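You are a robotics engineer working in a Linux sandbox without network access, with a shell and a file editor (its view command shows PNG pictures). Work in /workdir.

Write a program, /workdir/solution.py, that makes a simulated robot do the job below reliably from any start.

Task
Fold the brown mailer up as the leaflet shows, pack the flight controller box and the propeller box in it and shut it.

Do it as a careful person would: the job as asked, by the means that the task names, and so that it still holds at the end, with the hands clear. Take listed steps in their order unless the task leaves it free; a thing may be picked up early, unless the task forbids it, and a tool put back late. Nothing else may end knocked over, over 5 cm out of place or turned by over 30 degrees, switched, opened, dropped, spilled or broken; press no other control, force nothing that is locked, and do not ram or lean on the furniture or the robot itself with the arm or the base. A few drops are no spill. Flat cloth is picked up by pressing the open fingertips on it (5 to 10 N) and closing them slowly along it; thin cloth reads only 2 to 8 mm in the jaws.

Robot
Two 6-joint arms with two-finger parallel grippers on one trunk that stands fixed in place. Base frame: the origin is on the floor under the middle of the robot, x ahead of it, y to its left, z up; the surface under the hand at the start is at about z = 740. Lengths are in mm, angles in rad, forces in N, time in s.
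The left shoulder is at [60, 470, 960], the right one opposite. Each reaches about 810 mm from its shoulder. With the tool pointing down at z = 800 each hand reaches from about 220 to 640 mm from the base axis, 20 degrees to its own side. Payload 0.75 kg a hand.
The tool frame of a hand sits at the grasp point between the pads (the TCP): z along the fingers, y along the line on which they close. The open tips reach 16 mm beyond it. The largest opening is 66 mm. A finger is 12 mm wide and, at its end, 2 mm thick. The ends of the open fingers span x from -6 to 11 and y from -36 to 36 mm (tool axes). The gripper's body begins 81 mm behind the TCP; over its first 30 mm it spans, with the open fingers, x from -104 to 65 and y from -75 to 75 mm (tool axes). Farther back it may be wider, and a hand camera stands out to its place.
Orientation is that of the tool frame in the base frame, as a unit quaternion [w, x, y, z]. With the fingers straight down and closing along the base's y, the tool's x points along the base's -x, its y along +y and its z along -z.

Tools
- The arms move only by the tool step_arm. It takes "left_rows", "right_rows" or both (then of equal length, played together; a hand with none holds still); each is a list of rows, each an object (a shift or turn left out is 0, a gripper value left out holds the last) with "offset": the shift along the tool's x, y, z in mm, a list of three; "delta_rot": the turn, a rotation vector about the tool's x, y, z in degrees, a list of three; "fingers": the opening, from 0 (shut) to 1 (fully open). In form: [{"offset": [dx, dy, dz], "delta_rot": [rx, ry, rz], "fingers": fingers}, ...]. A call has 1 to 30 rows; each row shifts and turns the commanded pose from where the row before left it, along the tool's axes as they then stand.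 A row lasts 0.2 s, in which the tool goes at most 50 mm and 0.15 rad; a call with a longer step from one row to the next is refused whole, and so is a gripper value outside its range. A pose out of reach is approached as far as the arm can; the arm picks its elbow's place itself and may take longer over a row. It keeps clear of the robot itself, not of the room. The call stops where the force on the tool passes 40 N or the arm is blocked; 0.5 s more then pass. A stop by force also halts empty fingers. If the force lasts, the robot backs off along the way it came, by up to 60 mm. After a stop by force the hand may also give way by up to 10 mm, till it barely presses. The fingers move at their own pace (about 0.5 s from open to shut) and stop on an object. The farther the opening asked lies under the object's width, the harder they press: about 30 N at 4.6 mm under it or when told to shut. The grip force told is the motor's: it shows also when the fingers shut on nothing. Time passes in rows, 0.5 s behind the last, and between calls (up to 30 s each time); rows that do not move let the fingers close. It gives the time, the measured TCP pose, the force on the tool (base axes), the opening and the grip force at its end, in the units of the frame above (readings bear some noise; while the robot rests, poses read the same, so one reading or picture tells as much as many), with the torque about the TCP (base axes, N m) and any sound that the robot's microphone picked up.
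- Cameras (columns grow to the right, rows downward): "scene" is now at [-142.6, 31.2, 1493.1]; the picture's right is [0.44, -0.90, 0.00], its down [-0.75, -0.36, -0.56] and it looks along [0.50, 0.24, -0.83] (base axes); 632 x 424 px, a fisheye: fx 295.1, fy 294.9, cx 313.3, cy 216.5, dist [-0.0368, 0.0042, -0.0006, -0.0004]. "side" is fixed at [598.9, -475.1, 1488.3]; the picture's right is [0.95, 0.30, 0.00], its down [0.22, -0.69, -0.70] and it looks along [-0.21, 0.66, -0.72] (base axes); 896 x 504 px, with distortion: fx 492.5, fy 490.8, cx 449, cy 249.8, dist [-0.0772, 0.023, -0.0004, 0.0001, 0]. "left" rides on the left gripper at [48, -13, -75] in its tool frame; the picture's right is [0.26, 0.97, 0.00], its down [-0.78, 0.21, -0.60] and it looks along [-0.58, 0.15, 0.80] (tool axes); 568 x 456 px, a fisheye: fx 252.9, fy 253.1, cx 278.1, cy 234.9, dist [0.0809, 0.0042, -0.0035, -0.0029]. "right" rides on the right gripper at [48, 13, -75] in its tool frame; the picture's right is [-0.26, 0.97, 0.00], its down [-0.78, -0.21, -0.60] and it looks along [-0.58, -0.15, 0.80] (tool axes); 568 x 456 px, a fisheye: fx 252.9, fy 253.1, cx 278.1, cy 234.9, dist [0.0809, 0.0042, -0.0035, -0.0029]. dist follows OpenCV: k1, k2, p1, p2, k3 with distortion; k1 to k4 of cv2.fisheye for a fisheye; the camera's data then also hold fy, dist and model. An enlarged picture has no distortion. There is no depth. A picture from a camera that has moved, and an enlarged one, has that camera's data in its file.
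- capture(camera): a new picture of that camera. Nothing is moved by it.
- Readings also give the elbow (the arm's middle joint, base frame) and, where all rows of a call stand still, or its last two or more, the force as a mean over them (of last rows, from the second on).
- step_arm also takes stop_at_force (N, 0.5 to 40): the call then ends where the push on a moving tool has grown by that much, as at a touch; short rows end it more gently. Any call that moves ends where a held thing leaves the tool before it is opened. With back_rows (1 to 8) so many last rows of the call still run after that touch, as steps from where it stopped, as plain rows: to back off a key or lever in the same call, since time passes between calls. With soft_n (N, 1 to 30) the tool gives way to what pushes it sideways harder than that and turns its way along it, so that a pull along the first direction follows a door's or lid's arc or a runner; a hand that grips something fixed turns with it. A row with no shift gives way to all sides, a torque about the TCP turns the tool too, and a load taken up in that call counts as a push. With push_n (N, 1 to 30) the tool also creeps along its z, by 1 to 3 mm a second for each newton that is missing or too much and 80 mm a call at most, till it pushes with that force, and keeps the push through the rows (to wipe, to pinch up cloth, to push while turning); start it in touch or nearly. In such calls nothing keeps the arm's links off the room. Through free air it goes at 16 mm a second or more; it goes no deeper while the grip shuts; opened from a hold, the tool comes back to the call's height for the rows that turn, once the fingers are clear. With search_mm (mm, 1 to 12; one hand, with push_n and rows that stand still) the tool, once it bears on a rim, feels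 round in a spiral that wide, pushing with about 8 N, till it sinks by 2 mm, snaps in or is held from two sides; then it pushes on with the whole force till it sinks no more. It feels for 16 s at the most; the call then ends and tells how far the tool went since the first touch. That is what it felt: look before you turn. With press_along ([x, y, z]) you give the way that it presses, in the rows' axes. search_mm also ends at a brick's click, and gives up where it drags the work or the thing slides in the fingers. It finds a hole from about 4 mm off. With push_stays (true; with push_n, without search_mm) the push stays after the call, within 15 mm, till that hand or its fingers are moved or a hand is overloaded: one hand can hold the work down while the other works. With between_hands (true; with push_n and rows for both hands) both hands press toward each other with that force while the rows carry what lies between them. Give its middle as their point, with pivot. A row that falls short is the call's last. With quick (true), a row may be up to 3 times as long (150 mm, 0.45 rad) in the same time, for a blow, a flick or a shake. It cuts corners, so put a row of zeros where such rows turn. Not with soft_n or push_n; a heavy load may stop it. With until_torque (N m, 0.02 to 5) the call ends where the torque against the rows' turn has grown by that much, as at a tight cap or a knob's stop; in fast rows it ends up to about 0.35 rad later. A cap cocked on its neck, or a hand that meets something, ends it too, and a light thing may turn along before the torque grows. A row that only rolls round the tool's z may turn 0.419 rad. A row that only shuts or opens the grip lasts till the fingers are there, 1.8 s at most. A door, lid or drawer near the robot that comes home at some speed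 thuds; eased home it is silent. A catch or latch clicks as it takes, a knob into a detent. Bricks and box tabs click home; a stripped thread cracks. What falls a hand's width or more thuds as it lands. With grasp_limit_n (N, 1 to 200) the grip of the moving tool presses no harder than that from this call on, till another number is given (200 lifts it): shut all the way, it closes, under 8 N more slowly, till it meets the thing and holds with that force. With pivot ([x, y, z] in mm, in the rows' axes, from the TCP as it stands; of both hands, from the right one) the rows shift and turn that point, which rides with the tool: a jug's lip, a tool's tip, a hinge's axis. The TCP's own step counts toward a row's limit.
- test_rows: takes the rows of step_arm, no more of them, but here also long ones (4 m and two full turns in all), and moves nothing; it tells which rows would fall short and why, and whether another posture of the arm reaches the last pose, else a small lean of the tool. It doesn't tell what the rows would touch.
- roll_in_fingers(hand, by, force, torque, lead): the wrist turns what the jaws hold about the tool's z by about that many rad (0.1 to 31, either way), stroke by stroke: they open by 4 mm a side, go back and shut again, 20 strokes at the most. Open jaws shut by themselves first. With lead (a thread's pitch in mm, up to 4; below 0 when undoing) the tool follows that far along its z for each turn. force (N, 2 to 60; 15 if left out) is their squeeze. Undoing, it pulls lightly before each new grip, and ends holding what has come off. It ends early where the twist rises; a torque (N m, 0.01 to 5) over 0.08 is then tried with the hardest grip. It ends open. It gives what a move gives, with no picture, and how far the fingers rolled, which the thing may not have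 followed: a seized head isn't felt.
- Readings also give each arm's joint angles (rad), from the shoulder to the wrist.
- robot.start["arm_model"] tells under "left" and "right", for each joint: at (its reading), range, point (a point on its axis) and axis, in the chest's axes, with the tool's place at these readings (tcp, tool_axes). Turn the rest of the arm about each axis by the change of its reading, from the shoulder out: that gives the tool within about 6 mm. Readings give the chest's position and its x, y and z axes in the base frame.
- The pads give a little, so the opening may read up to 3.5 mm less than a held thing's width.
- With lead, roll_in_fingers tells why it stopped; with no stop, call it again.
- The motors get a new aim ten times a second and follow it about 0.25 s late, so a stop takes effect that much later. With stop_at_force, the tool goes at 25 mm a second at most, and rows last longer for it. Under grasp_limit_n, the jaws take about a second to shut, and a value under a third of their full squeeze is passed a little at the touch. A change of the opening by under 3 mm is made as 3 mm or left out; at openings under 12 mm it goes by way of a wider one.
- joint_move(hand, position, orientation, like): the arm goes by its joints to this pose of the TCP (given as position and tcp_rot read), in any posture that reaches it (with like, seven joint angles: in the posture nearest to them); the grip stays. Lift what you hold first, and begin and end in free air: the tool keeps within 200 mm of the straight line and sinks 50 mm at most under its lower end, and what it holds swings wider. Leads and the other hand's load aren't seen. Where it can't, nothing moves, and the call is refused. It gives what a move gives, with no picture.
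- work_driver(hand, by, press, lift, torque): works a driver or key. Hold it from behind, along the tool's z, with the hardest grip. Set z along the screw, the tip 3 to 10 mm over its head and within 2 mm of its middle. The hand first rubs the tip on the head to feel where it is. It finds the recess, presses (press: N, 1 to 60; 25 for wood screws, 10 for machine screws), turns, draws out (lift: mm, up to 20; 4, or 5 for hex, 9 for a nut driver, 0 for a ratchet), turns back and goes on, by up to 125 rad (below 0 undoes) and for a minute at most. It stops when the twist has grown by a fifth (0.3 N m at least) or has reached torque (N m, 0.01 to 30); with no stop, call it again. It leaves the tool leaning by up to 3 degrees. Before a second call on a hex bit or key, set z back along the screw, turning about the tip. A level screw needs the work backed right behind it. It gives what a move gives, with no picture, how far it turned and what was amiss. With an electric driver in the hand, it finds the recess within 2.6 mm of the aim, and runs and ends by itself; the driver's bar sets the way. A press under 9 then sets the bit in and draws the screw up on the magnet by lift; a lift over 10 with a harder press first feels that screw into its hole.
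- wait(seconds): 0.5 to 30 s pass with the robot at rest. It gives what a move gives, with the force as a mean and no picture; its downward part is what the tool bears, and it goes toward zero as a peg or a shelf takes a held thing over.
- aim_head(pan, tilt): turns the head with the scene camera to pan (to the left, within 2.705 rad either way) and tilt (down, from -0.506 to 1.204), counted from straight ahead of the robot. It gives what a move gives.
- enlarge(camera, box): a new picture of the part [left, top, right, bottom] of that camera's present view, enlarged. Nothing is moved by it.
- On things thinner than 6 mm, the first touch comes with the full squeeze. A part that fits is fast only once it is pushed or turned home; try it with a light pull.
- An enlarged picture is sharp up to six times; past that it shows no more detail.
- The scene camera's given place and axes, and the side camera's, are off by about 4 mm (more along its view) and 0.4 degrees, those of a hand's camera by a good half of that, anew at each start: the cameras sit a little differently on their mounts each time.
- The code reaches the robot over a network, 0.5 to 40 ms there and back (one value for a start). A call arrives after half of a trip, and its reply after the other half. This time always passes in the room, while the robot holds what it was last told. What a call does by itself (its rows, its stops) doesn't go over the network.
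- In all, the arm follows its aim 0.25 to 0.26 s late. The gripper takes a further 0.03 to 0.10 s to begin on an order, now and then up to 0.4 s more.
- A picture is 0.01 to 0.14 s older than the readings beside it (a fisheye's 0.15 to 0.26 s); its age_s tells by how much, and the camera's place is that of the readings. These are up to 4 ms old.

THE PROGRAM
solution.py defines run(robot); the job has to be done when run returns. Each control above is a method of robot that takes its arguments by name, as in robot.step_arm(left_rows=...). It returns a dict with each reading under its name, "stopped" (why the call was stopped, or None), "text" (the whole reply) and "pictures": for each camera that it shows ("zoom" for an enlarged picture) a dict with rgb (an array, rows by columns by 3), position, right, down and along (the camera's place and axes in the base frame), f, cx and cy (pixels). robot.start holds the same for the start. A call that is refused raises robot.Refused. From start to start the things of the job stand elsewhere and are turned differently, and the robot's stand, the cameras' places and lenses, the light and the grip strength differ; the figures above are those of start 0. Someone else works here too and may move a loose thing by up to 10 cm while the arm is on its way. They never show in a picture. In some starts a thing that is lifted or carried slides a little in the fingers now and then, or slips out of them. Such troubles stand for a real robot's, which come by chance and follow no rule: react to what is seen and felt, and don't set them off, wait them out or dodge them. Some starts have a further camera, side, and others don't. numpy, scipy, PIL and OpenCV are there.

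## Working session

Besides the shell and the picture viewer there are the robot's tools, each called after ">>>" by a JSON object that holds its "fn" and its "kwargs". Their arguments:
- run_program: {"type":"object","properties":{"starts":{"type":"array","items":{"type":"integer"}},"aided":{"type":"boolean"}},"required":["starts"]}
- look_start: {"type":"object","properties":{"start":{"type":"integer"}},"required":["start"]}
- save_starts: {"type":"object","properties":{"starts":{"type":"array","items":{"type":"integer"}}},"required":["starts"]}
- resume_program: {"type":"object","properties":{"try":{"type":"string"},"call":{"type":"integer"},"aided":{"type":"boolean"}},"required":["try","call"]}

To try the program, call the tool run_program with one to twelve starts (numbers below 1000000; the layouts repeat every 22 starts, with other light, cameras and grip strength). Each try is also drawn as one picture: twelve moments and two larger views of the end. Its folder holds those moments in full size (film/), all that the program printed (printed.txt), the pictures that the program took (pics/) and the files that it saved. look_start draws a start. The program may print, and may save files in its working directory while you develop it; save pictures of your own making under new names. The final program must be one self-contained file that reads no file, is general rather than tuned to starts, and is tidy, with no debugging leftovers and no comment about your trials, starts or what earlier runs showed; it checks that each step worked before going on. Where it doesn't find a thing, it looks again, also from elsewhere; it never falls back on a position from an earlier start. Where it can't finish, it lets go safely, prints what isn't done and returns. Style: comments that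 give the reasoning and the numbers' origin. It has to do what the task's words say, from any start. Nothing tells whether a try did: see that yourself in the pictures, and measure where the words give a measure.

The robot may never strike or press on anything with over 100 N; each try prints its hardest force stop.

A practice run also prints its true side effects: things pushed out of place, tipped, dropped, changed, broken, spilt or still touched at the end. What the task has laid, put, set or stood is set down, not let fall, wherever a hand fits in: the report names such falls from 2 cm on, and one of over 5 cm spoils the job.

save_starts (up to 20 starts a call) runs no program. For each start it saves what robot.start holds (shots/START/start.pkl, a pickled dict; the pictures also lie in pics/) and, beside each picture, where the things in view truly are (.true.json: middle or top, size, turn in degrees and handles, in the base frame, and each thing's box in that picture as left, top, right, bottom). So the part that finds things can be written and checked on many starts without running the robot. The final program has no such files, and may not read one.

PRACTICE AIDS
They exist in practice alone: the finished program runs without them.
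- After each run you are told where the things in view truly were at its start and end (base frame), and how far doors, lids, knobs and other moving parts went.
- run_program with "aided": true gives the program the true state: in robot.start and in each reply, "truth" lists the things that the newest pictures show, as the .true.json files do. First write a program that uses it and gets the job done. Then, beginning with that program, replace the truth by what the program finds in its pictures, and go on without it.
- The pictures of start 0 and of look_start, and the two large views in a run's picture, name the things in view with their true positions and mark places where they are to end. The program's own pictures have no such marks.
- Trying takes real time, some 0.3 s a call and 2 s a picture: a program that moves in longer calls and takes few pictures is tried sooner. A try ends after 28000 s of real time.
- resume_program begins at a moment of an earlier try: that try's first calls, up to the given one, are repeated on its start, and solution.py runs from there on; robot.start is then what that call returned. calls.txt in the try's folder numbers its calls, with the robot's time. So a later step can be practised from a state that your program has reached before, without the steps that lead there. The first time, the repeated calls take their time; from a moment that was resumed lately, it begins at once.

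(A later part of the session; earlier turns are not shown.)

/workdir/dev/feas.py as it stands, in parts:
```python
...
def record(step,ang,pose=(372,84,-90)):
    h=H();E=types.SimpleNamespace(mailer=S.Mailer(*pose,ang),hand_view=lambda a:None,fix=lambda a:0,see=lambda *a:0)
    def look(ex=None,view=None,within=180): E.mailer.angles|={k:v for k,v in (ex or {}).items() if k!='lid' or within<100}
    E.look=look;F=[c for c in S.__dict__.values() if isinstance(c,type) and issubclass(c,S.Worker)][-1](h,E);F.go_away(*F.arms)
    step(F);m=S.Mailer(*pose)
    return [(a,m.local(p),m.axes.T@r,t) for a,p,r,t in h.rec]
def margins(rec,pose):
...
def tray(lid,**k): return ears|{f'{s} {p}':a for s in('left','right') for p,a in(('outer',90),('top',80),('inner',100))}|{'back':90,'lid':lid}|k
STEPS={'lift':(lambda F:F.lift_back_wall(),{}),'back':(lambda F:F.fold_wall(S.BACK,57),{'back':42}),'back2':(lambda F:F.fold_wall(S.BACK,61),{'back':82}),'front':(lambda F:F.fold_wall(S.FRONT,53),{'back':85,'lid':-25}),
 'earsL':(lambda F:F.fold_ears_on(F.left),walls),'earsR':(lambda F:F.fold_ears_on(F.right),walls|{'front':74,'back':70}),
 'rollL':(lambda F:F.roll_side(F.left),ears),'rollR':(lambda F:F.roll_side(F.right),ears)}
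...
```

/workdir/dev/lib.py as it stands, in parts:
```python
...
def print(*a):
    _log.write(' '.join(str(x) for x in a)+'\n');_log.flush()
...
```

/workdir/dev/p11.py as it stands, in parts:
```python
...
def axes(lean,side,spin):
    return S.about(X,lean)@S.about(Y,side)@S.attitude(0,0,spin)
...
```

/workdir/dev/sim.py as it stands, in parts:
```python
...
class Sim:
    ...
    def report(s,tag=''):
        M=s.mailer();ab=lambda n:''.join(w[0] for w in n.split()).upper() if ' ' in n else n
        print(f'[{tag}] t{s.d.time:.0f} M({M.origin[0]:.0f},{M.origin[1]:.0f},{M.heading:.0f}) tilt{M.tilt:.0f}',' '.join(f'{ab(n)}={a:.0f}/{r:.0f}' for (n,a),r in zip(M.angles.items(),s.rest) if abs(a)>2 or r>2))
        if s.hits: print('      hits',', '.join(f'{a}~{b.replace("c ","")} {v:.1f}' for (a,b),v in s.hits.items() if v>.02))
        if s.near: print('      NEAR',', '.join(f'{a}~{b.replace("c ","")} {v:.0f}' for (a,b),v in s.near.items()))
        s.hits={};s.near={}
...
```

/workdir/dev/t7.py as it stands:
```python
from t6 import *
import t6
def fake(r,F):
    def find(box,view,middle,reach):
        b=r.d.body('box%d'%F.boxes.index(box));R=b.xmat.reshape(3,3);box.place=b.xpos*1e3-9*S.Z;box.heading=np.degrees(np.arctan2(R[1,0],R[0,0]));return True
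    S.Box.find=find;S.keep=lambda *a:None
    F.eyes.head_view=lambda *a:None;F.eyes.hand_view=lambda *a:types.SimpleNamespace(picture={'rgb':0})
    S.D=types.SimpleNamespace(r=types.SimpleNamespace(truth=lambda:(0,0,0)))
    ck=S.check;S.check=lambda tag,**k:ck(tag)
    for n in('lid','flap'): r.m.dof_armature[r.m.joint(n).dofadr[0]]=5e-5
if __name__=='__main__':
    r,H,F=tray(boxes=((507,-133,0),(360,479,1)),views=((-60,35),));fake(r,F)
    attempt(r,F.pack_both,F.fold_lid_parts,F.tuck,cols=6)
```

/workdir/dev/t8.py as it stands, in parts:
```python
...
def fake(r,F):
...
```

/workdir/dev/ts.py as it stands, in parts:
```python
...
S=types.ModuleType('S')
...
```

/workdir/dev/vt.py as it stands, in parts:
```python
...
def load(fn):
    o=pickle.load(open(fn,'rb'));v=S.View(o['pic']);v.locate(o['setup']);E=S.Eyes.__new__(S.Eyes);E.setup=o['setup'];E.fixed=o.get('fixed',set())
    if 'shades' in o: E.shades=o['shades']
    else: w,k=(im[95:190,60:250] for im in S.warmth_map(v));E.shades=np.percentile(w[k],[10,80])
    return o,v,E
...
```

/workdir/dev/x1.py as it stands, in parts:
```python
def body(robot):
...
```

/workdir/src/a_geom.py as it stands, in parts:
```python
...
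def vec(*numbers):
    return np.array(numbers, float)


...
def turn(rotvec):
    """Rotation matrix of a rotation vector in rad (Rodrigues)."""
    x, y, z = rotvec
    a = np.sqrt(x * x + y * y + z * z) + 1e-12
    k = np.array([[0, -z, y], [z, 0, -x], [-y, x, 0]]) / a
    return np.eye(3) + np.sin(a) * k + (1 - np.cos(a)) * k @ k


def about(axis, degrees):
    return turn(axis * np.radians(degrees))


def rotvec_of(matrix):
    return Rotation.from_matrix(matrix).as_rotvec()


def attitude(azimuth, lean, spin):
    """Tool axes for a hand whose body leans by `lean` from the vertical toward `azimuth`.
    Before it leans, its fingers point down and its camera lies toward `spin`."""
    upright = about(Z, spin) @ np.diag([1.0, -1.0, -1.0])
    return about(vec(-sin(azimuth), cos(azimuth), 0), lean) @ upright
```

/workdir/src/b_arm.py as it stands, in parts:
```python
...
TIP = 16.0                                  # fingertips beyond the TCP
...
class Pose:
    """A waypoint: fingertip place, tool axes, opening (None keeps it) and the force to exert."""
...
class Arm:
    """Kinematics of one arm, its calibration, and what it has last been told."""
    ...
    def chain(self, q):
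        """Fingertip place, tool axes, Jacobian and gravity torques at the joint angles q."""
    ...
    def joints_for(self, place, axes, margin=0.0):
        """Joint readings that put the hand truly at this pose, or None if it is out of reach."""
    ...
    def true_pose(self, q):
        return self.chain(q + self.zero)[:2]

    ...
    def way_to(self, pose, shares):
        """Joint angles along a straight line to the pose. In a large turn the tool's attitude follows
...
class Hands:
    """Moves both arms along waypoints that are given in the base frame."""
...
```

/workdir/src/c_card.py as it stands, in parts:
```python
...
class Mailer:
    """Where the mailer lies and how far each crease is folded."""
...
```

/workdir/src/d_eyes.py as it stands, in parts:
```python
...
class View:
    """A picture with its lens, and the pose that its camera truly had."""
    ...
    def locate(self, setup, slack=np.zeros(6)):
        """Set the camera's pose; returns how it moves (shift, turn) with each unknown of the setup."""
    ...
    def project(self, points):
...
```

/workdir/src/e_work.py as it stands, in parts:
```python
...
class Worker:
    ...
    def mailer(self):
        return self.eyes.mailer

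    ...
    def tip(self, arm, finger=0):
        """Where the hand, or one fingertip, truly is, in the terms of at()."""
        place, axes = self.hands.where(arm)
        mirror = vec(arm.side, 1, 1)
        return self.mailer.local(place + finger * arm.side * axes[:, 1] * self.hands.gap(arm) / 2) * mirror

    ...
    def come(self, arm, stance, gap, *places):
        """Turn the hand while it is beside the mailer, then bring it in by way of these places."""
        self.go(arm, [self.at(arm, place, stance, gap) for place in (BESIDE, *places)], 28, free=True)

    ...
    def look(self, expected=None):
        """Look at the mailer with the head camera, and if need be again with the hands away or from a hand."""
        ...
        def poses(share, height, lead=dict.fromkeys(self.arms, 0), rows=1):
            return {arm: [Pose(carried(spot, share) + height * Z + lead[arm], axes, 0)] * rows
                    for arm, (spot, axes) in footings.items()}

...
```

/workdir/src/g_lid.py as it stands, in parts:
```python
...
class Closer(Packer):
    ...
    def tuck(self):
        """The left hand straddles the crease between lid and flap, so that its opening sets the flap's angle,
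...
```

```bash
cd /workdir && cat dev/t8.py dev/t6.py; grep -n "def \|contact" dev/sim.py | head -50; cat src/a_geom.py src/c_card.py
```

```text
# stand-in: parking and packing from all layouts
from t7 import *
import json,sys
def lay(n):
    T={}
    for f in glob.glob(f'/workdir/shots/{n}/pics/*.true.json'):
        for x in json.load(open(f))['things']: T[x['name']]=x
    return [(*T[k]['centre'][:2],T[k]['yaw']) for k in('brown mailer','flight controller box','propeller box')]
def fake(r,F):
    def find(box,view,middle,reach):
        b=r.d.body('box%d'%list(F.boxes.values()).index(box));R=b.xmat.reshape(3,3);box.place=b.xpos*1e3-9*S.Z;box.heading=np.degrees(np.arctan2(R[1,0],R[0,0]));return True
    S.Box.find=find;S.keep=lambda *a:None
    S.Box.match=lambda box,view,middle,*a:(1,middle,0)
    F.eyes.head_view=lambda *a:None;F.eyes.hand_view=lambda *a:types.SimpleNamespace(picture={'rgb':0})
    S.D=types.SimpleNamespace(r=types.SimpleNamespace(truth=lambda:(0,0,0)),stage=lambda n:None,save=lambda *a:None);S.Hands.grip=lambda s,a:10
    ck=S.check;S.check=lambda tag,**k:ck(tag)
    for n in('lid','flap'): r.m.dof_armature[r.m.joint(n).dofadr[0]]=5e-5
if __name__=='__main__':
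  for n in map(int,sys.argv[1:]):
    M,a,b=lay(n);print('== layout',n,a,b)
    r,H,F=setup(pose=(M[0]+4,M[1],M[2]),boxes=(a,b),quiet=True);fake(r,F)
    S.trace=lambda *a:print('  ',*a) if a[0] in('pick','SNAG') else None
    for arm in(F.right,F.left):
        try: F.move_box(arm)
        except Exception as e: print('ERR',repr(e))
    r.report('parked')
from ts import *
import mujoco
a={'back':88,'front':88,'lid':-18,'left wing':18}
for sd in('left','right'):
    a|={f'{sd} outer':90,f'{sd} top':90,f'{sd} inner':90}
    for e in('front','back'): a[f'{sd} {e} ear']=90
def tray(pose=(374,80,-92),a=a,**k):
    r,H,F=setup(pose=pose,angles=a,**k)
    for n in a:
        if n in('lid','flap') or 'wing' in n: continue
        j=r.m.joint(n);r.m.jnt_range[j.id]=np.radians([a[n]-.2,a[n]+.2]);r.d.qpos[j.qposadr[0]]=np.radians(a[n]);r.rest[S.CREASES.index(n)]=a[n]
        if 'ear' in n: g=r.m.geom('c '+n).id;r.m.geom_contype[g]=r.m.geom_conaffinity[g]=0
    F.go_away(*F.arms);F.eyes.look()
    rep=r.report
    def report(tag):
        M=r.mailer();print(f'[{tag}] t{r.d.time:.0f} M({M.origin[0]:.0f},{M.origin[1]:.0f},{M.heading:.0f}) tilt{M.tilt:.0f}',' '.join(f'{S.ab(n)}={M.angles[n]:.0f}' for n in('lid','flap','left wing','right wing')),
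          '| hits',', '.join(f'{a}~{b.replace("c ","")} {v:.1f}' for (a,b),v in r.hits.items() if v>.02),'| NEAR',', '.join(f'{a}~{b.replace("c ","")} {v:.0f}' for (a,b),v in r.near.items()));r.hits={};r.near={}
    r.report=report
    return r,H,F
if __name__=='__main__':
    r,H,F=tray()
    attempt(r,F.fold_lid_parts,F.tuck,cols=5)
5:def f(v,k=1e-3): return ' '.join('%.6g'%(x*k) for x in np.ravel(v))
8:    def __init__(s,S,pose=(375,90,-90),angles=None,rest=None,kc=1.0,mu=1.0,mut=.45,seed=0,zero_err=0,neg=-90,boxes=None,hands=None,fixed=True):
10:        def hull(name,pts,cls,extra=''):
12:        def box(name,lo,hi,cls):
15:        def panel(n):
51:<contact>{"".join(f'<exclude body1="base" body2="{h}"/>' for h in("front","back","left outer","right outer"))}{"".join(f'<exclude body1="{h} outer" body2="{h} inner"/>' for h in("left","right"))}</contact></mujoco>'''
71:    def setq(s,h,q): s.d.ctrl[s.ai[h]]=q+s.zero[h]+s.S.SAG*s.arm[h].chain(q)[3]/1000
72:    def ang(s): return dict(zip(s.S.CREASES,np.degrees(s.d.qpos[s.ci])))
73:    def mailer(s):
75:    def tick(s):
89:            c=d.contact[i];n1,n2=s.gn[c.geom1],s.gn[c.geom2]
92:                    F=np.zeros(6);mujoco.mj_contactForce(m,d,i,F);k=(x.replace('finger0','f').replace('finger1','f'),y);s.hits[k]=max(s.hits.get(k,0),F[0]);break
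101:    def run(s,T):
103:    def force(s,h):
106:    def read(s,stopped=None):
110:            r.update({h+'_position':(P-16*R[:,2]).round(1).tolist(),h+'_tcp_rot':x[[3,0,1,2]].round(3).tolist(),h+'_joint angles':np.insert(q,2,0).round(3).tolist(),h+'_contact_force':s.force(h).round(1).tolist(),
113:    def step_arm(s,left_rows=None,right_rows=None,**kw):
133:    def wait(s,seconds): s.ncall+=1;s.run(seconds);return s.read()
134:    def aim_head(s,**k): s.ncall+=1;return s.read()
135:    def report(s,tag=''):
141:    def snap(s,tag='',W=300,H=240,half=210):
150:    def save(s,path='/workdir/view/s.png',cols=4):
import re
from collections import Counter, namedtuple

import numpy as np
import cv2
from scipy.ndimage import gaussian_filter, map_coordinates
from scipy.spatial.transform import Rotation

# ---------------------------------------------------------------------------------------------
# Small geometry helpers. Lengths are in mm; angles that describe the card or a hand's attitude
# are in degrees, joint angles in rad.
# ---------------------------------------------------------------------------------------------
X, Y, Z = np.eye(3)
TABLE = 740.0


class Trouble(Exception):
    """A step did not work and cannot be put right."""


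class Snag(Trouble):
    """A step did not work this time. The hands draw back, and it is tried again."""


def vec(*numbers):
    return np.array(numbers, float)


def unit(v):
    return v / np.linalg.norm(v)


def cos(degrees):
    return np.cos(np.radians(degrees))


def sin(degrees):
    return np.sin(np.radians(degrees))


def wrap(degrees):
    return (degrees + 180) % 360 - 180


def blend(at, table):
    """Linear interpolation in a table that maps numbers to tuples."""
    return tuple(np.interp(at, list(table), column) for column in zip(*table.values()))


def turn(rotvec):
    """Rotation matrix of a rotation vector in rad (Rodrigues)."""
    x, y, z = rotvec
    a = np.sqrt(x * x + y * y + z * z) + 1e-12
    k = np.array([[0, -z, y], [z, 0, -x], [-y, x, 0]]) / a
    return np.eye(3) + np.sin(a) * k + (1 - np.cos(a)) * k @ k


def about(axis, degrees):
    return turn(axis * np.radians(degrees))


def rotvec_of(matrix):
    return Rotation.from_matrix(matrix).as_rotvec()


def attitude(azimuth, lean, spin):
    """Tool axes for a hand whose body leans by `lean` from the vertical toward `azimuth`.
    Before it leans, its fingers point down and its camera lies toward `spin`."""
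    upright = about(Z, spin) @ np.diag([1.0, -1.0, -1.0])
    return about(vec(-sin(azimuth), cos(azimuth), 0), lean) @ upright


# ---------------------------------------------------------------------------------------------
# The mailer. Its frame has the origin on the table under the middle of the base, x to the right,
# y toward the lid and z up. The outlines were measured in enlarged pictures of the flat blank.
# ---------------------------------------------------------------------------------------------
CARD = 2.8                                  # thickness; the creases lie in its middle
WALL_Y, EAR_X, SIDE_X, WING_X = 56.5, 90.0, 93.3, 82.3     # creases on the flat blank
LID_Y, FLAP_Y, TOP_X, INNER_X = 119.4, 229.0, 156.4, 163.1
EAR_END, INNER_END, WING_END, FLAP_END = 142.5, 224.0, 136.0, 286.0
HEIGHT = LID_Y - WALL_Y


class Panel:
    """A flat piece of the blank: the panel that it hangs on, its crease and its outline."""

    def __init__(self, parent, crease_at, outward, outline):
        self.parent, self.pivot = parent, vec(*crease_at, CARD / 2)
        self.axis = np.cross(vec(*outward, 0), Z)       # a positive turn folds it up and inward
        self.outline = np.array(outline, float)


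def blank():
    def mirrored(half):
        return half + [(-x, y) for x, y in reversed(half)]

    panels = {
        "base": Panel(None, (0, 0), (0, 0), mirrored([(SIDE_X, -WALL_Y), (SIDE_X, WALL_Y)])),
        "front": Panel("base", (0, -WALL_Y), (0, -1), mirrored(
            [(3, -109.9), (7, -112.4), (10, -LID_Y), (EAR_X, -LID_Y), (EAR_X, -WALL_Y)])),
        "back": Panel("base", (0, WALL_Y), (0, 1), mirrored([(EAR_X, WALL_Y), (EAR_X, LID_Y)])),
        "lid": Panel("back", (0, LID_Y), (0, 1), mirrored([(WING_X, LID_Y), (WING_X, FLAP_Y)])),
        "flap": Panel("lid", (0, FLAP_Y), (0, 1), mirrored(
            [(77.5, FLAP_Y), (77.5, 262), (75.7, 271), (70.5, 279), (62.7, 284), (53.5, FLAP_END)])),
    }
    ear = [(EAR_X, 59.8), (138.5, 59.8), (EAR_END, 64), (EAR_END, 101.7), (117, 115.8), (EAR_X, 117.5)]
    inner = [(INNER_X, 54), (INNER_END, 51.2), (INNER_END, 40), (227.3, 38), (227.3, 20), (INNER_END, 18.5)]
    wing = [(WING_X, 122.5), (92, 124), (102, 129.5), (115, 141), (127, 155), (WING_END, 168.5),
            (WING_END, 203.5), (WING_X, 222.5)]
    for side, s in (("left", -1), ("right", 1)):
        def add(name, parent, x, outline):
            panels[f"{side} {name}"] = Panel(parent, (s * x, 0), (s, 0), [(s * u, v) for u, v in outline])

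        add("front ear", "front", EAR_X, [(x, -y) for x, y in ear])
        add("back ear", "back", EAR_X, ear)
        add("outer", "base", SIDE_X, [(SIDE_X, -58), (TOP_X, -58), (TOP_X, 58), (SIDE_X, 58)])
        add("top", side + " outer", TOP_X, [(TOP_X, -54.2), (INNER_X, -54.2), (INNER_X, 54.2), (TOP_X, 54.2)])
        add("inner", side + " top", INNER_X, inner + [(x, -y) for x, y in reversed(inner)])
        add("wing", "lid", WING_X, wing)
    return panels


PANELS = blank()
CREASES = [name for name in PANELS if name != "base"]


def carried_by(name):
    return [name] + [far for child in CREASES if PANELS[child].parent == name for far in carried_by(child)]


CARRIED = {name: carried_by(name) for name in CREASES}      # the panels that turn with each crease


class Mailer:
    """Where the mailer lies and how far each crease is folded."""

    def __init__(self, x, y, heading, angles=None):
        self.origin, self.heading = vec(x, y, TABLE), heading   # heading: where its x axis points
        self.angles = dict.fromkeys(CREASES, 0.0) | (angles or {})

    @property
    def axes(self):
        return about(Z, self.heading)

    def local(self, place):
        return self.axes.T @ (place - self.origin)

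    def pose(self, place, axes, gap=None, force=(0, 0, 0)):
        """A waypoint that is given in the mailer's frame."""
        frame = self.axes
        return Pose(self.origin + frame @ place, frame @ axes, gap, frame @ np.array(force, float))

    def panel_frames(self):
        """For each panel the rotation and shift that take it from the flat blank to the base frame."""
        frames = {"base": (self.axes, self.origin)}
        for name in CREASES:
            panel = PANELS[name]
            rotation, shift = frames[panel.parent]
            fold = about(panel.axis, self.angles[name])
            frames[name] = rotation @ fold, shift + rotation @ (panel.pivot - fold @ panel.pivot)
        return frames

    def corners(self):
        """Each panel's outline in the base frame."""
        return {name: np.c_[PANELS[name].outline, np.full(len(PANELS[name].outline), CARD / 2)] @ rotation.T + shift
                for name, (rotation, shift) in self.panel_frames().items()}
```

```bash
cd /workdir && cat > dev/t20.py <<'E'
# clearance of the left hand as it comes over the lid: estimate (lid, flap) against the true ones
from t8 import *
import sys,t6
for lid,flap,el,ef in ((-26,69,-25,62),(-17,70,-20,66),(-32,69,-30,62),(-3,70,0,66)):
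    r,H,F=tray(pose=(373,68,-90),a=t6.a|{'lid':lid,'flap':flap,'left wing':98,'right wing':98},quiet=True,boxes=((372,38,0),(372,99,0)));fake(r,F)
    for i in(0,1): r.d.qpos[r.m.jnt_qposadr[r.m.body(f'box{i}').jntadr[0]]+2]+=.003
    F.come(F.left,S.IN_TRAY,0);F.eyes.look();print('true',{k:round(F.mailer.angles[k]) for k in('lid','flap')});F.mailer.angles|={'lid':el,'flap':ef}
    go=F.go
    def g(arm,path,*a,**k):
        for p in path:
            pass
        go(arm,path,*a,**k);r.report(arm.name+str(F.tip(arm).round()))
    F.go=g
    class Stop(Exception):pass
    def ck(tag):
        if tag=='over': raise Stop
    S.check=ck
    try: F.tuck()
    except Stop: pass
E
cd dev && python3 t20.py 2>&1 | cut -c1-260
```

```text
   [click left ]
   [click right ]
true {'lid': -26, 'flap': 69}
[right[235.   2. 123.]] t14 M(373,68,-90) tilt0 lid=-26 flap=69 LW=98 RW=98 | hits  | NEAR 
[left[ 61. 105. 159.]] t24 M(373,68,-90) tilt0 lid=-26 flap=69 LW=98 RW=98 | hits  | NEAR 
[left[ 31.  91. 163.]] t25 M(373,68,-90) tilt0 lid=-22 flap=69 LW=98 RW=98 | hits left f~lid 1.1 | NEAR 
   [click left ]
   [click right ]
true {'lid': -17, 'flap': 70}
[right[235.   2. 123.]] t14 M(373,68,-90) tilt0 lid=-17 flap=70 LW=98 RW=98 | hits  | NEAR 
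[left[ 60.  98. 163.]] t24 M(373,68,-90) tilt0 lid=-17 flap=70 LW=98 RW=98 | hits  | NEAR 
[left[ 30.  81. 165.]] t25 M(373,68,-90) tilt0 lid=-17 flap=70 LW=98 RW=98 | hits left f~lid 0.1 | NEAR 
   [click left ]
   [click right ]
true {'lid': -28, 'flap': 69}
[right[235.   2. 123.]] t14 M(373,68,-90) tilt0 lid=-28 flap=69 LW=98 RW=98 | hits  | NEAR 
[left[ 62. 111. 155.]] t24 M(373,68,-90) tilt0 lid=-28 flap=69 LW=98 RW=98 | hits  | NEAR 
[left[ 30.  99. 160.]] t25 M(373,68,-90) tilt0 lid=-26 flap=69 LW=98 RW=98 | hits left f~lid 0.2 | NEAR 
   [click left ]
   [click right ]
true {'lid': -3, 'flap': 70}
[right[235.   2. 123.]] t14 M(373,68,-90) tilt0 lid=-3 flap=70 LW=98 RW=98 | hits  | NEAR 
[left[ 53.  67. 175.]] t23 M(373,68,-90) tilt0 lid=-3 flap=70 LW=98 RW=98 | hits  | NEAR 
[left[ 33.  48. 167.]] t24 M(373,68,-90) tilt0 lid=-0 flap=70 LW=98 RW=98 | hits left f~lid 1.4 | NEAR 
```

```bash
cd /workdir && cat > dev/ov.py <<'E'
"""overlay of the reckoned fingertips and the true mailer on a check picture: ov.py tag start..."""
from ts import S,np
import sys,pickle,glob,cv2
tag=sys.argv[2];out=[]
for k in sys.argv[3:]:
    for f in sorted(glob.glob(f'/workdir/runs/{sys.argv[1]}_start{k}/obs*.pkl')):
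        o=pickle.load(open(f,'rb'))
        if o['tag']!=tag: continue
        v=S.View(o['pic']);v.locate(o['setup']);im=np.ascontiguousarray(o['pic']['rgb'][...,::-1]);im=cv2.convertScaleAbs(im,alpha=1.7);pts=[]
        for n,z in(('left',o['setup'][:6]),('right',o['setup'][12:18])):
            a=S.Arm(n,o['reading']);a.zero=z;p,R=a.true_pose(a.q);g=o['reading'][n+'_finger_gap']
            for s in(-1,1):
                c=v.project(p+s*g/2*R[:,1]);c2=v.project(p+s*g/2*R[:,1]-40*R[:,2]);cv2.circle(im,tuple(c.round().astype(int)),2,(0,255,0),-1);cv2.line(im,tuple(c.round().astype(int)),tuple(c2.round().astype(int)),(0,255,0),1)
                if n=='left': pts.append(c)
        c=np.mean(pts,0).astype(int);h=130;im=cv2.copyMakeBorder(im,h,h,h,h,0)
        out.append(cv2.resize(im[c[1]:c[1]+2*h,c[0]:c[0]+2*h],(480,480)));break
cv2.imwrite('/workdir/view/a.png',np.hstack(out))
E
cd dev && python3 ov.py 052 over 6 10 4
```

```text
(no output)
```

View /workdir/view/a.png

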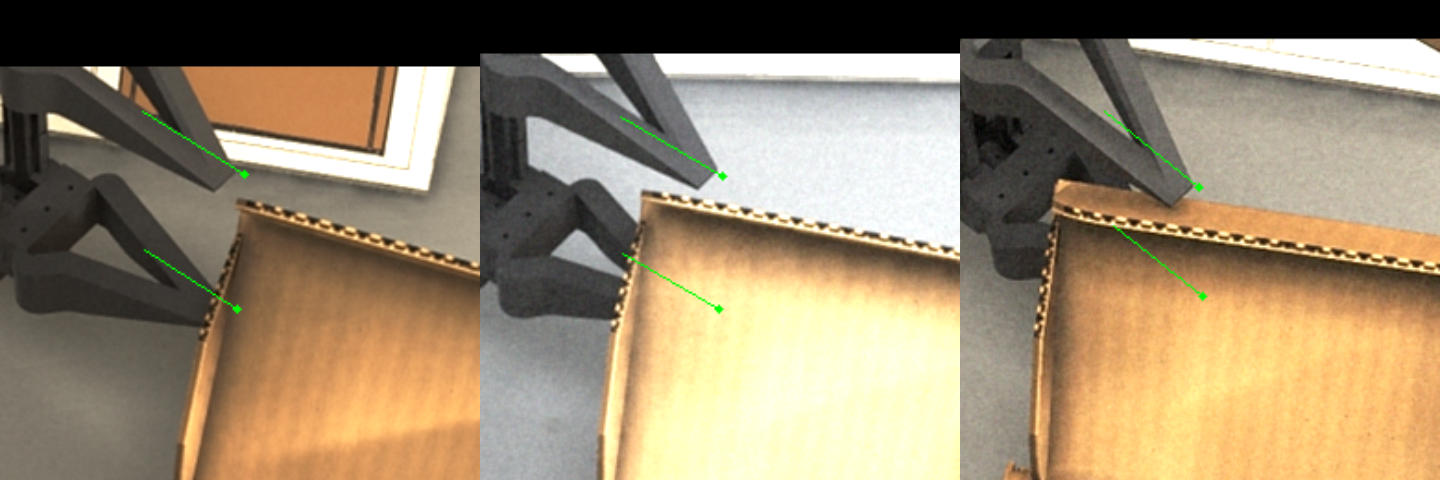

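```bash
cd /workdir && cat dev/b.sh dev/final.sh; grep -n "BULK" -A4 src/f_pack.py | head -30; cat > dev/t21.py <<'E'
# poses of all steps that come near the body, for probing with test_rows
from feas import *
out=[]
for name in STEPS:
    rec=record(*STEPS[name]);home=(373,68,-90) if name[:3] in('lid','tuc','pac') else (372,84,-90);m=S.Mailer(*home);c=[]
    for a,p,r,t in rec:
        b=margins([(a,p,r,t)],home)['body'][0]
        if b<22: c.append((b,a.name,m.origin+m.axes@p,m.axes@r,t))
    c.sort(key=lambda x:x[0]);n=0
    for b,a,p,r,t in c:
        if all(a!=o[0] or np.abs(p-o[1]).max()+150*np.abs(r-o[2]).max()>32 for o in out): out.append((a,p,r,name+' '+t.split()[-1],b));n+=1
    print(name,len(c),n,end='; ')
print(len(out))
open('/workdir/dev/poses.txt','w').write(repr([(a,p.round(1).tolist(),S.rotvec_of(r).round(4).tolist(),t,round(float(b))) for a,p,r,t,b in out]))
E
cd dev && python3 t21.py
```

```text
#!/bin/bash
# dev build: b.sh 'body of run'
cd /workdir; (cat src/[a-y]_*.py dev/h.py; echo; cat ${2:-/dev/null}; echo "WORKER = [c for c in list(globals().values()) if isinstance(c, type) and issubclass(c, Worker)][-1]"; echo "def run(robot):"; echo "    $1") > solution.py; python3 -m py_compile solution.py && date
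#!/bin/bash
# final build: no dev hooks
cd /workdir; (cat src/_head.txt src/[a-z]_*.py) | grep -vE '^\s*(trace\(|check\(|keep\(|D\.)' > solution.py; python3 -m py_compile solution.py && grep -nE 'trace\(|check\(|keep\(|\bD\.' solution.py; wc -l solution.py; date
7:BULK = np.array([[(-24, -76, -115), (14, 76, -90)], [(-42, -30, -230), (30, 30, -115)],
8-                 [(-118, -21, -156), (-40, 21, -112)], [(36, -27, -112), (65, 27, -85)]], float)
9-TRUNK_X = 200                               # the robot keeps a low hand at least this far ahead of its middle
10-
11-
--
53:        blocks = np.vstack([BULK + np.array([[-4], [4]]), fingers])
54-        for height in range(0, 120, 10):
55-            seen = ((card - place - height * Z) @ axes)[:, None]
56-            if arm.joints_for(place + height * Z, axes, 0.05) is None or np.any(np.all((seen > blocks[:, 0]) & (seen < blocks[:, 1]), axis=2)):
57-                return False
58:        return place[0] + np.minimum(BULK[:, 0] * axes[0], BULK[:, 1] * axes[0]).sum(axis=1).min() > TRUNK_X - 15
59-
60-    def pick(self, arm, leans):
61-        """Take the box by its long sides. The hand leans along it, so that the pads lie flat. Returns the lean."""
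62-        box = self.boxes[arm]
lift 8 3; back 8 0; back2 8 0; front 40 15; earsL 2 1; earsR 3 1; rollL 0 0; rollR 0 0; lidL-36 11 2; lidR-36 11 3; tuck-36 9 3; lidL-17 11 0; lidR-17 11 0; tuck-17 9 0; lidL5 11 0; lidR5 11 0; tuck5 9 0; packR 1 1; packL 1 1; reR 0 0; reL 0 0; drag 0 0; 30
```

```bash
cd /workdir/dev && sed -i 's/if b<22/if b<42/' t21.py && python3 t21.py && cat > p20.py <<'E'
def probe_body(robot):
    import random
    random.seed(1)
    H=Hands(robot);out=[]
    poses=[(a,vec(*p),turn(vec(*r)),t) for a,p,r,t,b in POSES]
    for k in range(110):
        st=(random.uniform(-125,-40),random.uniform(5,60),random.uniform(-170,170));a='right' if k%5 else 'left';s=1 if a=='right' else -1
        ax=about(Z,-90)@(vec(s,1,1)[:,None]*attitude(*st)*vec(1,s,1));p=vec(0,random.uniform(-60,130)*s,random.uniform(742,800));p[0]=240+216*ax[0,2]
        poses.append((a,p,ax,'rnd'))
    for a,p,ax,t in poses:
        arm=getattr(H,a);rows=[];p0,r0=arm.command
        lead=45;end=arm.joints_for(p+lead*X,ax,0.02)
        if end is None: lead=20;end=arm.joints_for(p+lead*X,ax,0.02)
        if end is None: continue
        try: way=[arm.chain(q)[:2] for q in arm.way_to(Pose(p+lead*X+vec(30,0,60),ax),np.arange(1,6)/5)]
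        except Snag:
            way=[arm.chain(q)[:2] for q in arm.way_to(Pose(p+lead*X,ax),np.arange(1,6)/5)]
        way+=[(p+(lead-4*k)*X,ax) for k in range(25)]
        for P,R in way:
            rows.append({'offset':(r0.T@(P-TIP*R[:,2]-p0+TIP*r0[:,2])).tolist(),'delta_rot':np.degrees(rotvec_of(r0.T@R)).tolist()});p0,r0=P,R
        try: text=robot.test_rows(**{a+'_rows':rows})['text']
        except robot.Refused as e: text='REFUSED '+str(e)
        out.append((a,p,ax,t,lead,text));pickle.dump(out,open('body.pkl','wb'))
E
(echo -n "POSES="; cat poses.txt; echo; cat p20.py) > /tmp/extra.py; cd .. ; dev/b.sh "t=threading.Timer(600,lambda:os._exit(3));t.daemon=True;t.start();probe_body(robot)" /tmp/extra.py
```

```text
lift 8 3; back 8 0; back2 8 0; front 68 19; earsL 8 3; earsR 8 3; rollL 0 0; rollR 0 0; lidL-36 11 2; lidR-36 11 3; tuck-36 9 3; lidL-17 11 0; lidR-17 11 0; tuck-17 9 0; lidL5 11 0; lidR5 11 0; tuck5 9 0; packR 8 1; packL 8 2; reR 0 0; reL 0 0; drag 0 0; 39
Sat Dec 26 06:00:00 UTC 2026
```

>>> {"fn": "run_program", "kwargs": {"starts": [0], "aided": true}}

```text
start 0: the program ran to its end; ended at 3 s after 130 calls; force stops 0; side effects: none; picture: runs/053_start0/film.png
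truly, at the start (base frame, mm): brown mailer middle [330.0, 68.0, 741.0], turned -88.0 degrees; flight controller box middle [538.0, -115.0, 749.0], turned 69.0 degrees; brown mailer inside top [334.0, 69.0, 743.0], turned -88.0 degrees; propeller box middle [361.0, 431.0, 749.0], turned -167.0 degrees; brown mailer right front ear middle [248.0, -50.0, 741.0], turned to -0.0 degrees (shut 90.0, open 0.0); brown mailer left inner wall middle [321.0, 262.0, 741.0], turned to 0.0 degrees (shut 90.0, open 0.0); brown mailer right outer wall middle [335.0, -56.0, 741.0], turned to -0.0 degrees (shut 90.0, open 0.0); brown mailer left wall top middle [323.0, 228.0, 741.0], turned to 0.0 degrees (shut 90.0, open 0.0); brown mailer right wall top middle [336.0, -91.0, 741.0], turned to 0.0 degrees (shut 90.0, open 0.0); brown mailer left outer wall middle [324.0, 193.0, 741.0], turned to -0.0 degrees (shut 90.0, open 0.0); brown mailer left back ear middle [411.0, 187.0, 741.0], turned to 0.0 degrees (shut 90.0, open 0.0); brown mailer right inner wall middle [338.0, -126.0, 741.0], turned to 0.0 degrees (shut 90.0, open 0.0); brown mailer front wall middle [242.0, 65.0, 741.0], turned to -0.0 degrees (shut 90.0, open 0.0); brown mailer right back ear middle [421.0, -43.0, 741.0], turned to 0.0 degrees (shut 90.0, open 0.0); brown mailer left front ear middle [238.0, 179.0, 741.0], turned to -0.0 degrees (shut 90.0, open 0.0); brown mailer left lid wing middle [500.0, 181.0, 741.0], turned to 0.0 degrees (shut 90.0, open 0.0)
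truly, at the end (base frame, mm): brown mailer middle [330.0, 68.0, 741.0], turned -88.0 degrees; flight controller box middle [538.0, -115.0, 749.0], turned 69.0 degrees; brown mailer inside top [334.0, 69.0, 743.0], turned -88.0 degrees; propeller box middle [361.0, 431.0, 749.0], turned -167.0 degrees; brown mailer right front ear middle [248.0, -50.0, 741.0], turned to -0.0 degrees (shut 90.0, open 0.0); brown mailer left inner wall middle [321.0, 262.0, 741.0], turned to 0.0 degrees (shut 90.0, open 0.0); brown mailer right outer wall middle [335.0, -56.0, 741.0], turned to -0.0 degrees (shut 90.0, open 0.0); brown mailer left wall top middle [323.0, 228.0, 741.0], turned to 0.0 degrees (shut 90.0, open 0.0); brown mailer right wall top middle [336.0, -91.0, 741.0], turned to 0.0 degrees (shut 90.0, open 0.0); brown mailer left outer wall middle [324.0, 193.0, 741.0], turned to -0.0 degrees (shut 90.0, open 0.0); brown mailer left back ear middle [411.0, 187.0, 741.0], turned to 0.0 degrees (shut 90.0, open 0.0); brown mailer right inner wall middle [338.0, -126.0, 741.0], turned to 0.0 degrees (shut 90.0, open 0.0); brown mailer front wall middle [242.0, 65.0, 741.0], turned to -0.0 degrees (shut 90.0, open 0.0); brown mailer right back ear middle [421.0, -43.0, 741.0], turned to 0.0 degrees (shut 90.0, open 0.0); brown mailer left front ear middle [238.0, 179.0, 741.0], turned to -0.0 degrees (shut 90.0, open 0.0); brown mailer left lid wing middle [500.0, 181.0, 741.0], turned to 0.0 degrees (shut 90.0, open 0.0)
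truly, parts that move: brown mailer right front ear turns from 90 (shut) to 0 (open) degrees: -0 at the start, -0 to -0 on the way, -0 at the end; brown mailer left inner wall turns from 90 (shut) to 0 (open) degrees: 0 at the start, 0 to 0 on the way, 0 at the end; brown mailer right outer wall turns from 90 (shut) to 0 (open) degrees: -0 at the start, -0 to -0 on the way, -0 at the end; brown mailer left wall top turns from 90 (shut) to 0 (open) degrees: 0 at the start, 0 to 0 on the way, 0 at the end; brown mailer right wall top turns from 90 (shut) to 0 (open) degrees: 0 at the start, 0 to 0 on the way, 0 at the end; brown mailer left outer wall turns from 90 (shut) to 0 (open) degrees: -0 at the start, -0 to -0 on the way, -0 at the end; brown mailer left back ear turns from 90 (shut) to 0 (open) degrees: 0 at the start, 0 to 0 on the way, 0 at the end; brown mailer right inner wall turns from 90 (shut) to 0 (open) degrees: 0 at the start, 0 to 0 on the way, 0 at the end
```

```bash
cd /workdir/dev && cat > t22.py <<'E'
from ts import S,np
import pickle,re
out=pickle.load(open('/workdir/runs/053_start0/body.pkl','rb'));print(out[0][5][:700]);D=[]
for a,p,ax,t,lead,text in out:
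    rows=[int(k) for k in re.findall(r"row (\d+)[^;\n]*?meet the robot's body",text)]
    rows=[r for r in rows if r>5]
    if not rows: 
        if t!='rnd': print(t,'none',text[:100].replace('\n',' '))
        continue
    k=min(rows)-6;x=p[0]+lead-4*k+2     # tip x at the limit
    w=p-216*ax[:,2];w[0]+=x-p[0];D.append((a,np.r_[x,p[1:]],ax,t,k))
    if t!='rnd': print(a[0],t,'margin',round(p[0]-x),'wrist',w.round(),'k',k)
pickle.dump(D,open('body_lim.pkl','wb'));print(len(D))
E
python3 t22.py
```

```text
every row is in reach
lift come:62#2 none every row is in reach
r lift hold:231#0 margin 29 wrist [200.  22. 912.] k 19
lift come:62#1 none every row is in reach
front swing:56#1 none every row is in reach
front lift_front_wall:110#0 none every row is in reach
l front lift_front_wall:113#0 margin 45 wrist [212. 367. 882.] k 23
l front swing:56#3 margin 41 wrist [202. 340. 905.] k 22
l front swing:56#2 margin 41 wrist [202. 327. 895.] k 22
l front slip_under:86#3 margin 33 wrist [231. 331. 884.] k 20
l front slip_under:86#1 margin 33 wrist [235. 380. 882.] k 20
l front lift_front_wall:112#1 margin 49 wrist [201. 432. 889.] k 24
l front swing:56#5 margin 41 wrist [205. 317. 919.] k 22
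l front slip_under:85#0 margin 49 wrist [223. 415. 891.] k 24
front lift_front_wall:111#3 none every row is in reach
front lift_front_wall:111#2 none every row is in reach
front hold_blank:63#0 none every row is in reach
l front lift_front_wall:111#0 margin 49 wrist [204. 381. 906.] k 24
l front lift_front_wall:111#1 margin 49 wrist [205. 388. 894.] k 24
l front fold_wall:133#0 margin 49 wrist [203. 440. 924.] k 24
front pry_handle:78#0 none every row is in reach
front pry:37#0 none every row is in reach
front pry:44#0 none every row is in reach
l earsL fold_ear:164#2 margin 33 wrist [242. 397. 891.] k 20
earsL stand_walls:205#1 none every row is in reach
earsL fold_ear:165#1 none every row is in reach
r earsR fold_ear:164#2 margin 25 wrist [ 244. -229.  891.] k 18
earsR fold_ear:165#1 none every row is in reach
earsR fold_ear:165#4 none every row is in reach
lidL-36 come:62#3 none every row is in reach
lidL-36 come:62#1 none every row is in reach
lidR-36 come:62#3 none every row is in reach
lidR-36 come:62#1 none every row is in reach
lidR-36 come:62#4 none every row is in reach
tuck-36 tuck:136#5 none every row is in reach
tuck-36 tuck:142#5 none every row is in reach
tuck-36 tuck:142#6 none every row is in reach
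packR carry:98#2 none every row is in reach
packL carry:98#2 none every row is in reach
packL set_down:107#0 none every row is in reach
40
```

```bash
cd /workdir/dev && cat > t23.py <<'E'
from ts import S,np
import pickle,itertools
D=pickle.load(open('body_lim.pkl','rb'))
st=pickle.load(open('/workdir/shots/0/start.pkl','rb'));A={n:S.Arm(n,st) for n in('left','right')}
for a,p,ax,t,k in sorted(D,key=lambda d:(d[1]-216*d[2][:,2])[2]):
    if t!='rnd' and a=='left': continue
    w=p-216*ax[:,2];s=''
    for b in S.BULK:
        c=np.array(list(itertools.product(*b.T)))@ax.T+p;c=c[c[:,0].argmin()];s+=f' {c.round()}'
    print(a[0],k,'wrist',w.round(),'tip',p.round(),s.replace('.',''))
E
python3 t23.py | sed 's/\. / /g; s/\.\]/]/g'; python3 - <<'E'
import pickle
out=pickle.load(open('/workdir/runs/053_start0/body.pkl','rb'))
import collections,re
c=collections.Counter(re.sub(r'[\d.]+','N',o[5])[:110] for o in out if o[3]=='rnd')
for k,v in c.most_common(6): print(v,k)
print([o[5][:400] for o in out if 'hold:231' in o[3]])
E
```

```text
r 18 wrist [ 244 -229  891] tip [235 -50 770]  [ 169 -108  850] [ 198 -150  830] [ 246 -117  869] [ 178 -143  789]
l 24 wrist [191 -56 905] tip [346  12 771]  [236  50 848] [148 -27 893] [151  -2 789] [286  -3 875]
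r 20 wrist [207 -50 907] tip [348 -42 744]  [246  26 811] [163 -26 889] [155 -42 784] [299 -15 850]
r 19 wrist [200  22 912] tip [329  64 744]  [204  14 783] [150  33 895] [155 112 823] [268  -2 825]
r 24 wrist [191  25 920] tip [295 109 750]  [170  82 806] [148   1 899] [169 -34 801] [229 107 851]
r 22 wrist [199 -39 932] tip [343 -11 773]  [222 -71 809] [151 -39 908] [156  24 822] [281 -69 859]
r 19 wrist [186  79 932] tip [290  12 755]  [168  59 806] [136  60 927] [139 -32 873] [235  89 830]
l 22 wrist [199  56 933] tip [295 -27 758]  [174 -13 827] [151  72 916] [158 102 814] [240 -25 865]
r 21 wrist [203  28 942] tip [283 -24 748]  [173  21 819] [160  16 943] [227  57 877] [190 -44 840]
r 15 wrist [227  43 945] tip [326  79 756]  [226   6 821] [176  35 932] [151  91 845] [294  20 856]
r 24 wrist [191  33 945] tip [295 102 768]  [170  76 826] [147  63 948] [168 159 907] [229  28 838]
r 16 wrist [223  34 946] tip [340  39 765]  [252 110 847] [178  61 934] [155  48 831] [308  66 878]
r 23 wrist [ 195 -102  947] tip [285  -9 774]  [167 -46 836] [ 159 -124  933] [206 -36 913] [ 206 -104  822]
r 16 wrist [223 -78 949] tip [329 -16 772]  [216   5 851] [171 -76 936] [160 -96 833] [284  -9 884]
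r 12 wrist [214  82 950] tip [272 111 744]  [166 112 834] [166  59 947] [160  -1 860] [235 141 855]
r 15 wrist [202  80 952] tip [299 125 764]  [178 129 835] [153  64 939] [156  15 844] [246 146 870]
r 13 wrist [ 235 -121  957] tip [319 -60 768]  [249 -18 881] [190 -93 962] [149 -75 865] [307 -68 888]
r 24 wrist [191 -69 959] tip [272 -49 759]  [164 -94 836] [138 -60 953] [122   8 873] [ 236 -104  861]
l 23 wrist [195  72 964] tip [284  60 768]  [165  54 840] [155  36 964] [182 -44 899] [220 106 859]
r 22 wrist [199  44 965] tip [232  40 752]  [169 -20 859] [157  30 973] [235   6 911] [145  46 852]
r 19 wrist [211  14 971] tip [242  49 760]  [150  55 865] [179  54 987] [197 140 928] [200  -4 860]
r 24 wrist [191  21 977] tip [254  40 771]  [147  28 858] [152  43 982] [198 -17 912] [182  88 871]
r 21 wrist [178  85 980] tip [203  92 766]  [172 163 881] [145 113 992] [224 109 926] [124 112 870]
r 16 wrist [223  22 981] tip [242  21 766]  [164  57 874] [180  17 991] [236  67 921] [172 -13 872]
r 22 wrist [199   9 983] tip [237  -4 771]  [156 -47 876] [146   8 988] [102  53 902] [232 -39 886]
r 23 wrist [195   5 995] tip [242 -20 786]  [146  23 878] [143  -6 999] [117 -79 926] [221  38 890]
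r 22 wrist [ 199  -54 1004] tip [238 -46 792]  [143 -67 891] [ 158  -39 1012] [207 -97 943] [168  -1 895]
r 22 wrist [ 199   71 1014] tip [224  74 799]  [136  53 904] [ 158   85 1023] [204  26 953] [159 120 905]
56 every row is in reach
5 right hand would fall short: row N, N, N (row N: the arm would meet the robot's body; short by N mm and N rad;
5 left hand would fall short: row N, N, N, N, N, N, N, N, N, N, N, N, N, N, N, N, N, N, N, N, N, N, N, N, N, N, 
4 right hand would fall short: row N (row N: the arm would meet the robot's body; short by N mm and N rad; no cl
3 right hand would fall short: row N, N, N, N, N, N, N, N, N (row N: the arm would meet the robot's body; short 
2 right hand would fall short: row N, N, N, N, N, N (row N: the arm would meet the robot's body; short by N mm a
["right hand would fall short: row 25, 26, 27, 28, 29, 30 (row 25: the arm would meet the robot's body; short by 5.0 mm and 0.0 rad; no clear posture reaches the last pose from here; it does with the tool turned by [0.0, 0.262, 0.07] rad about the base axes)"]
```

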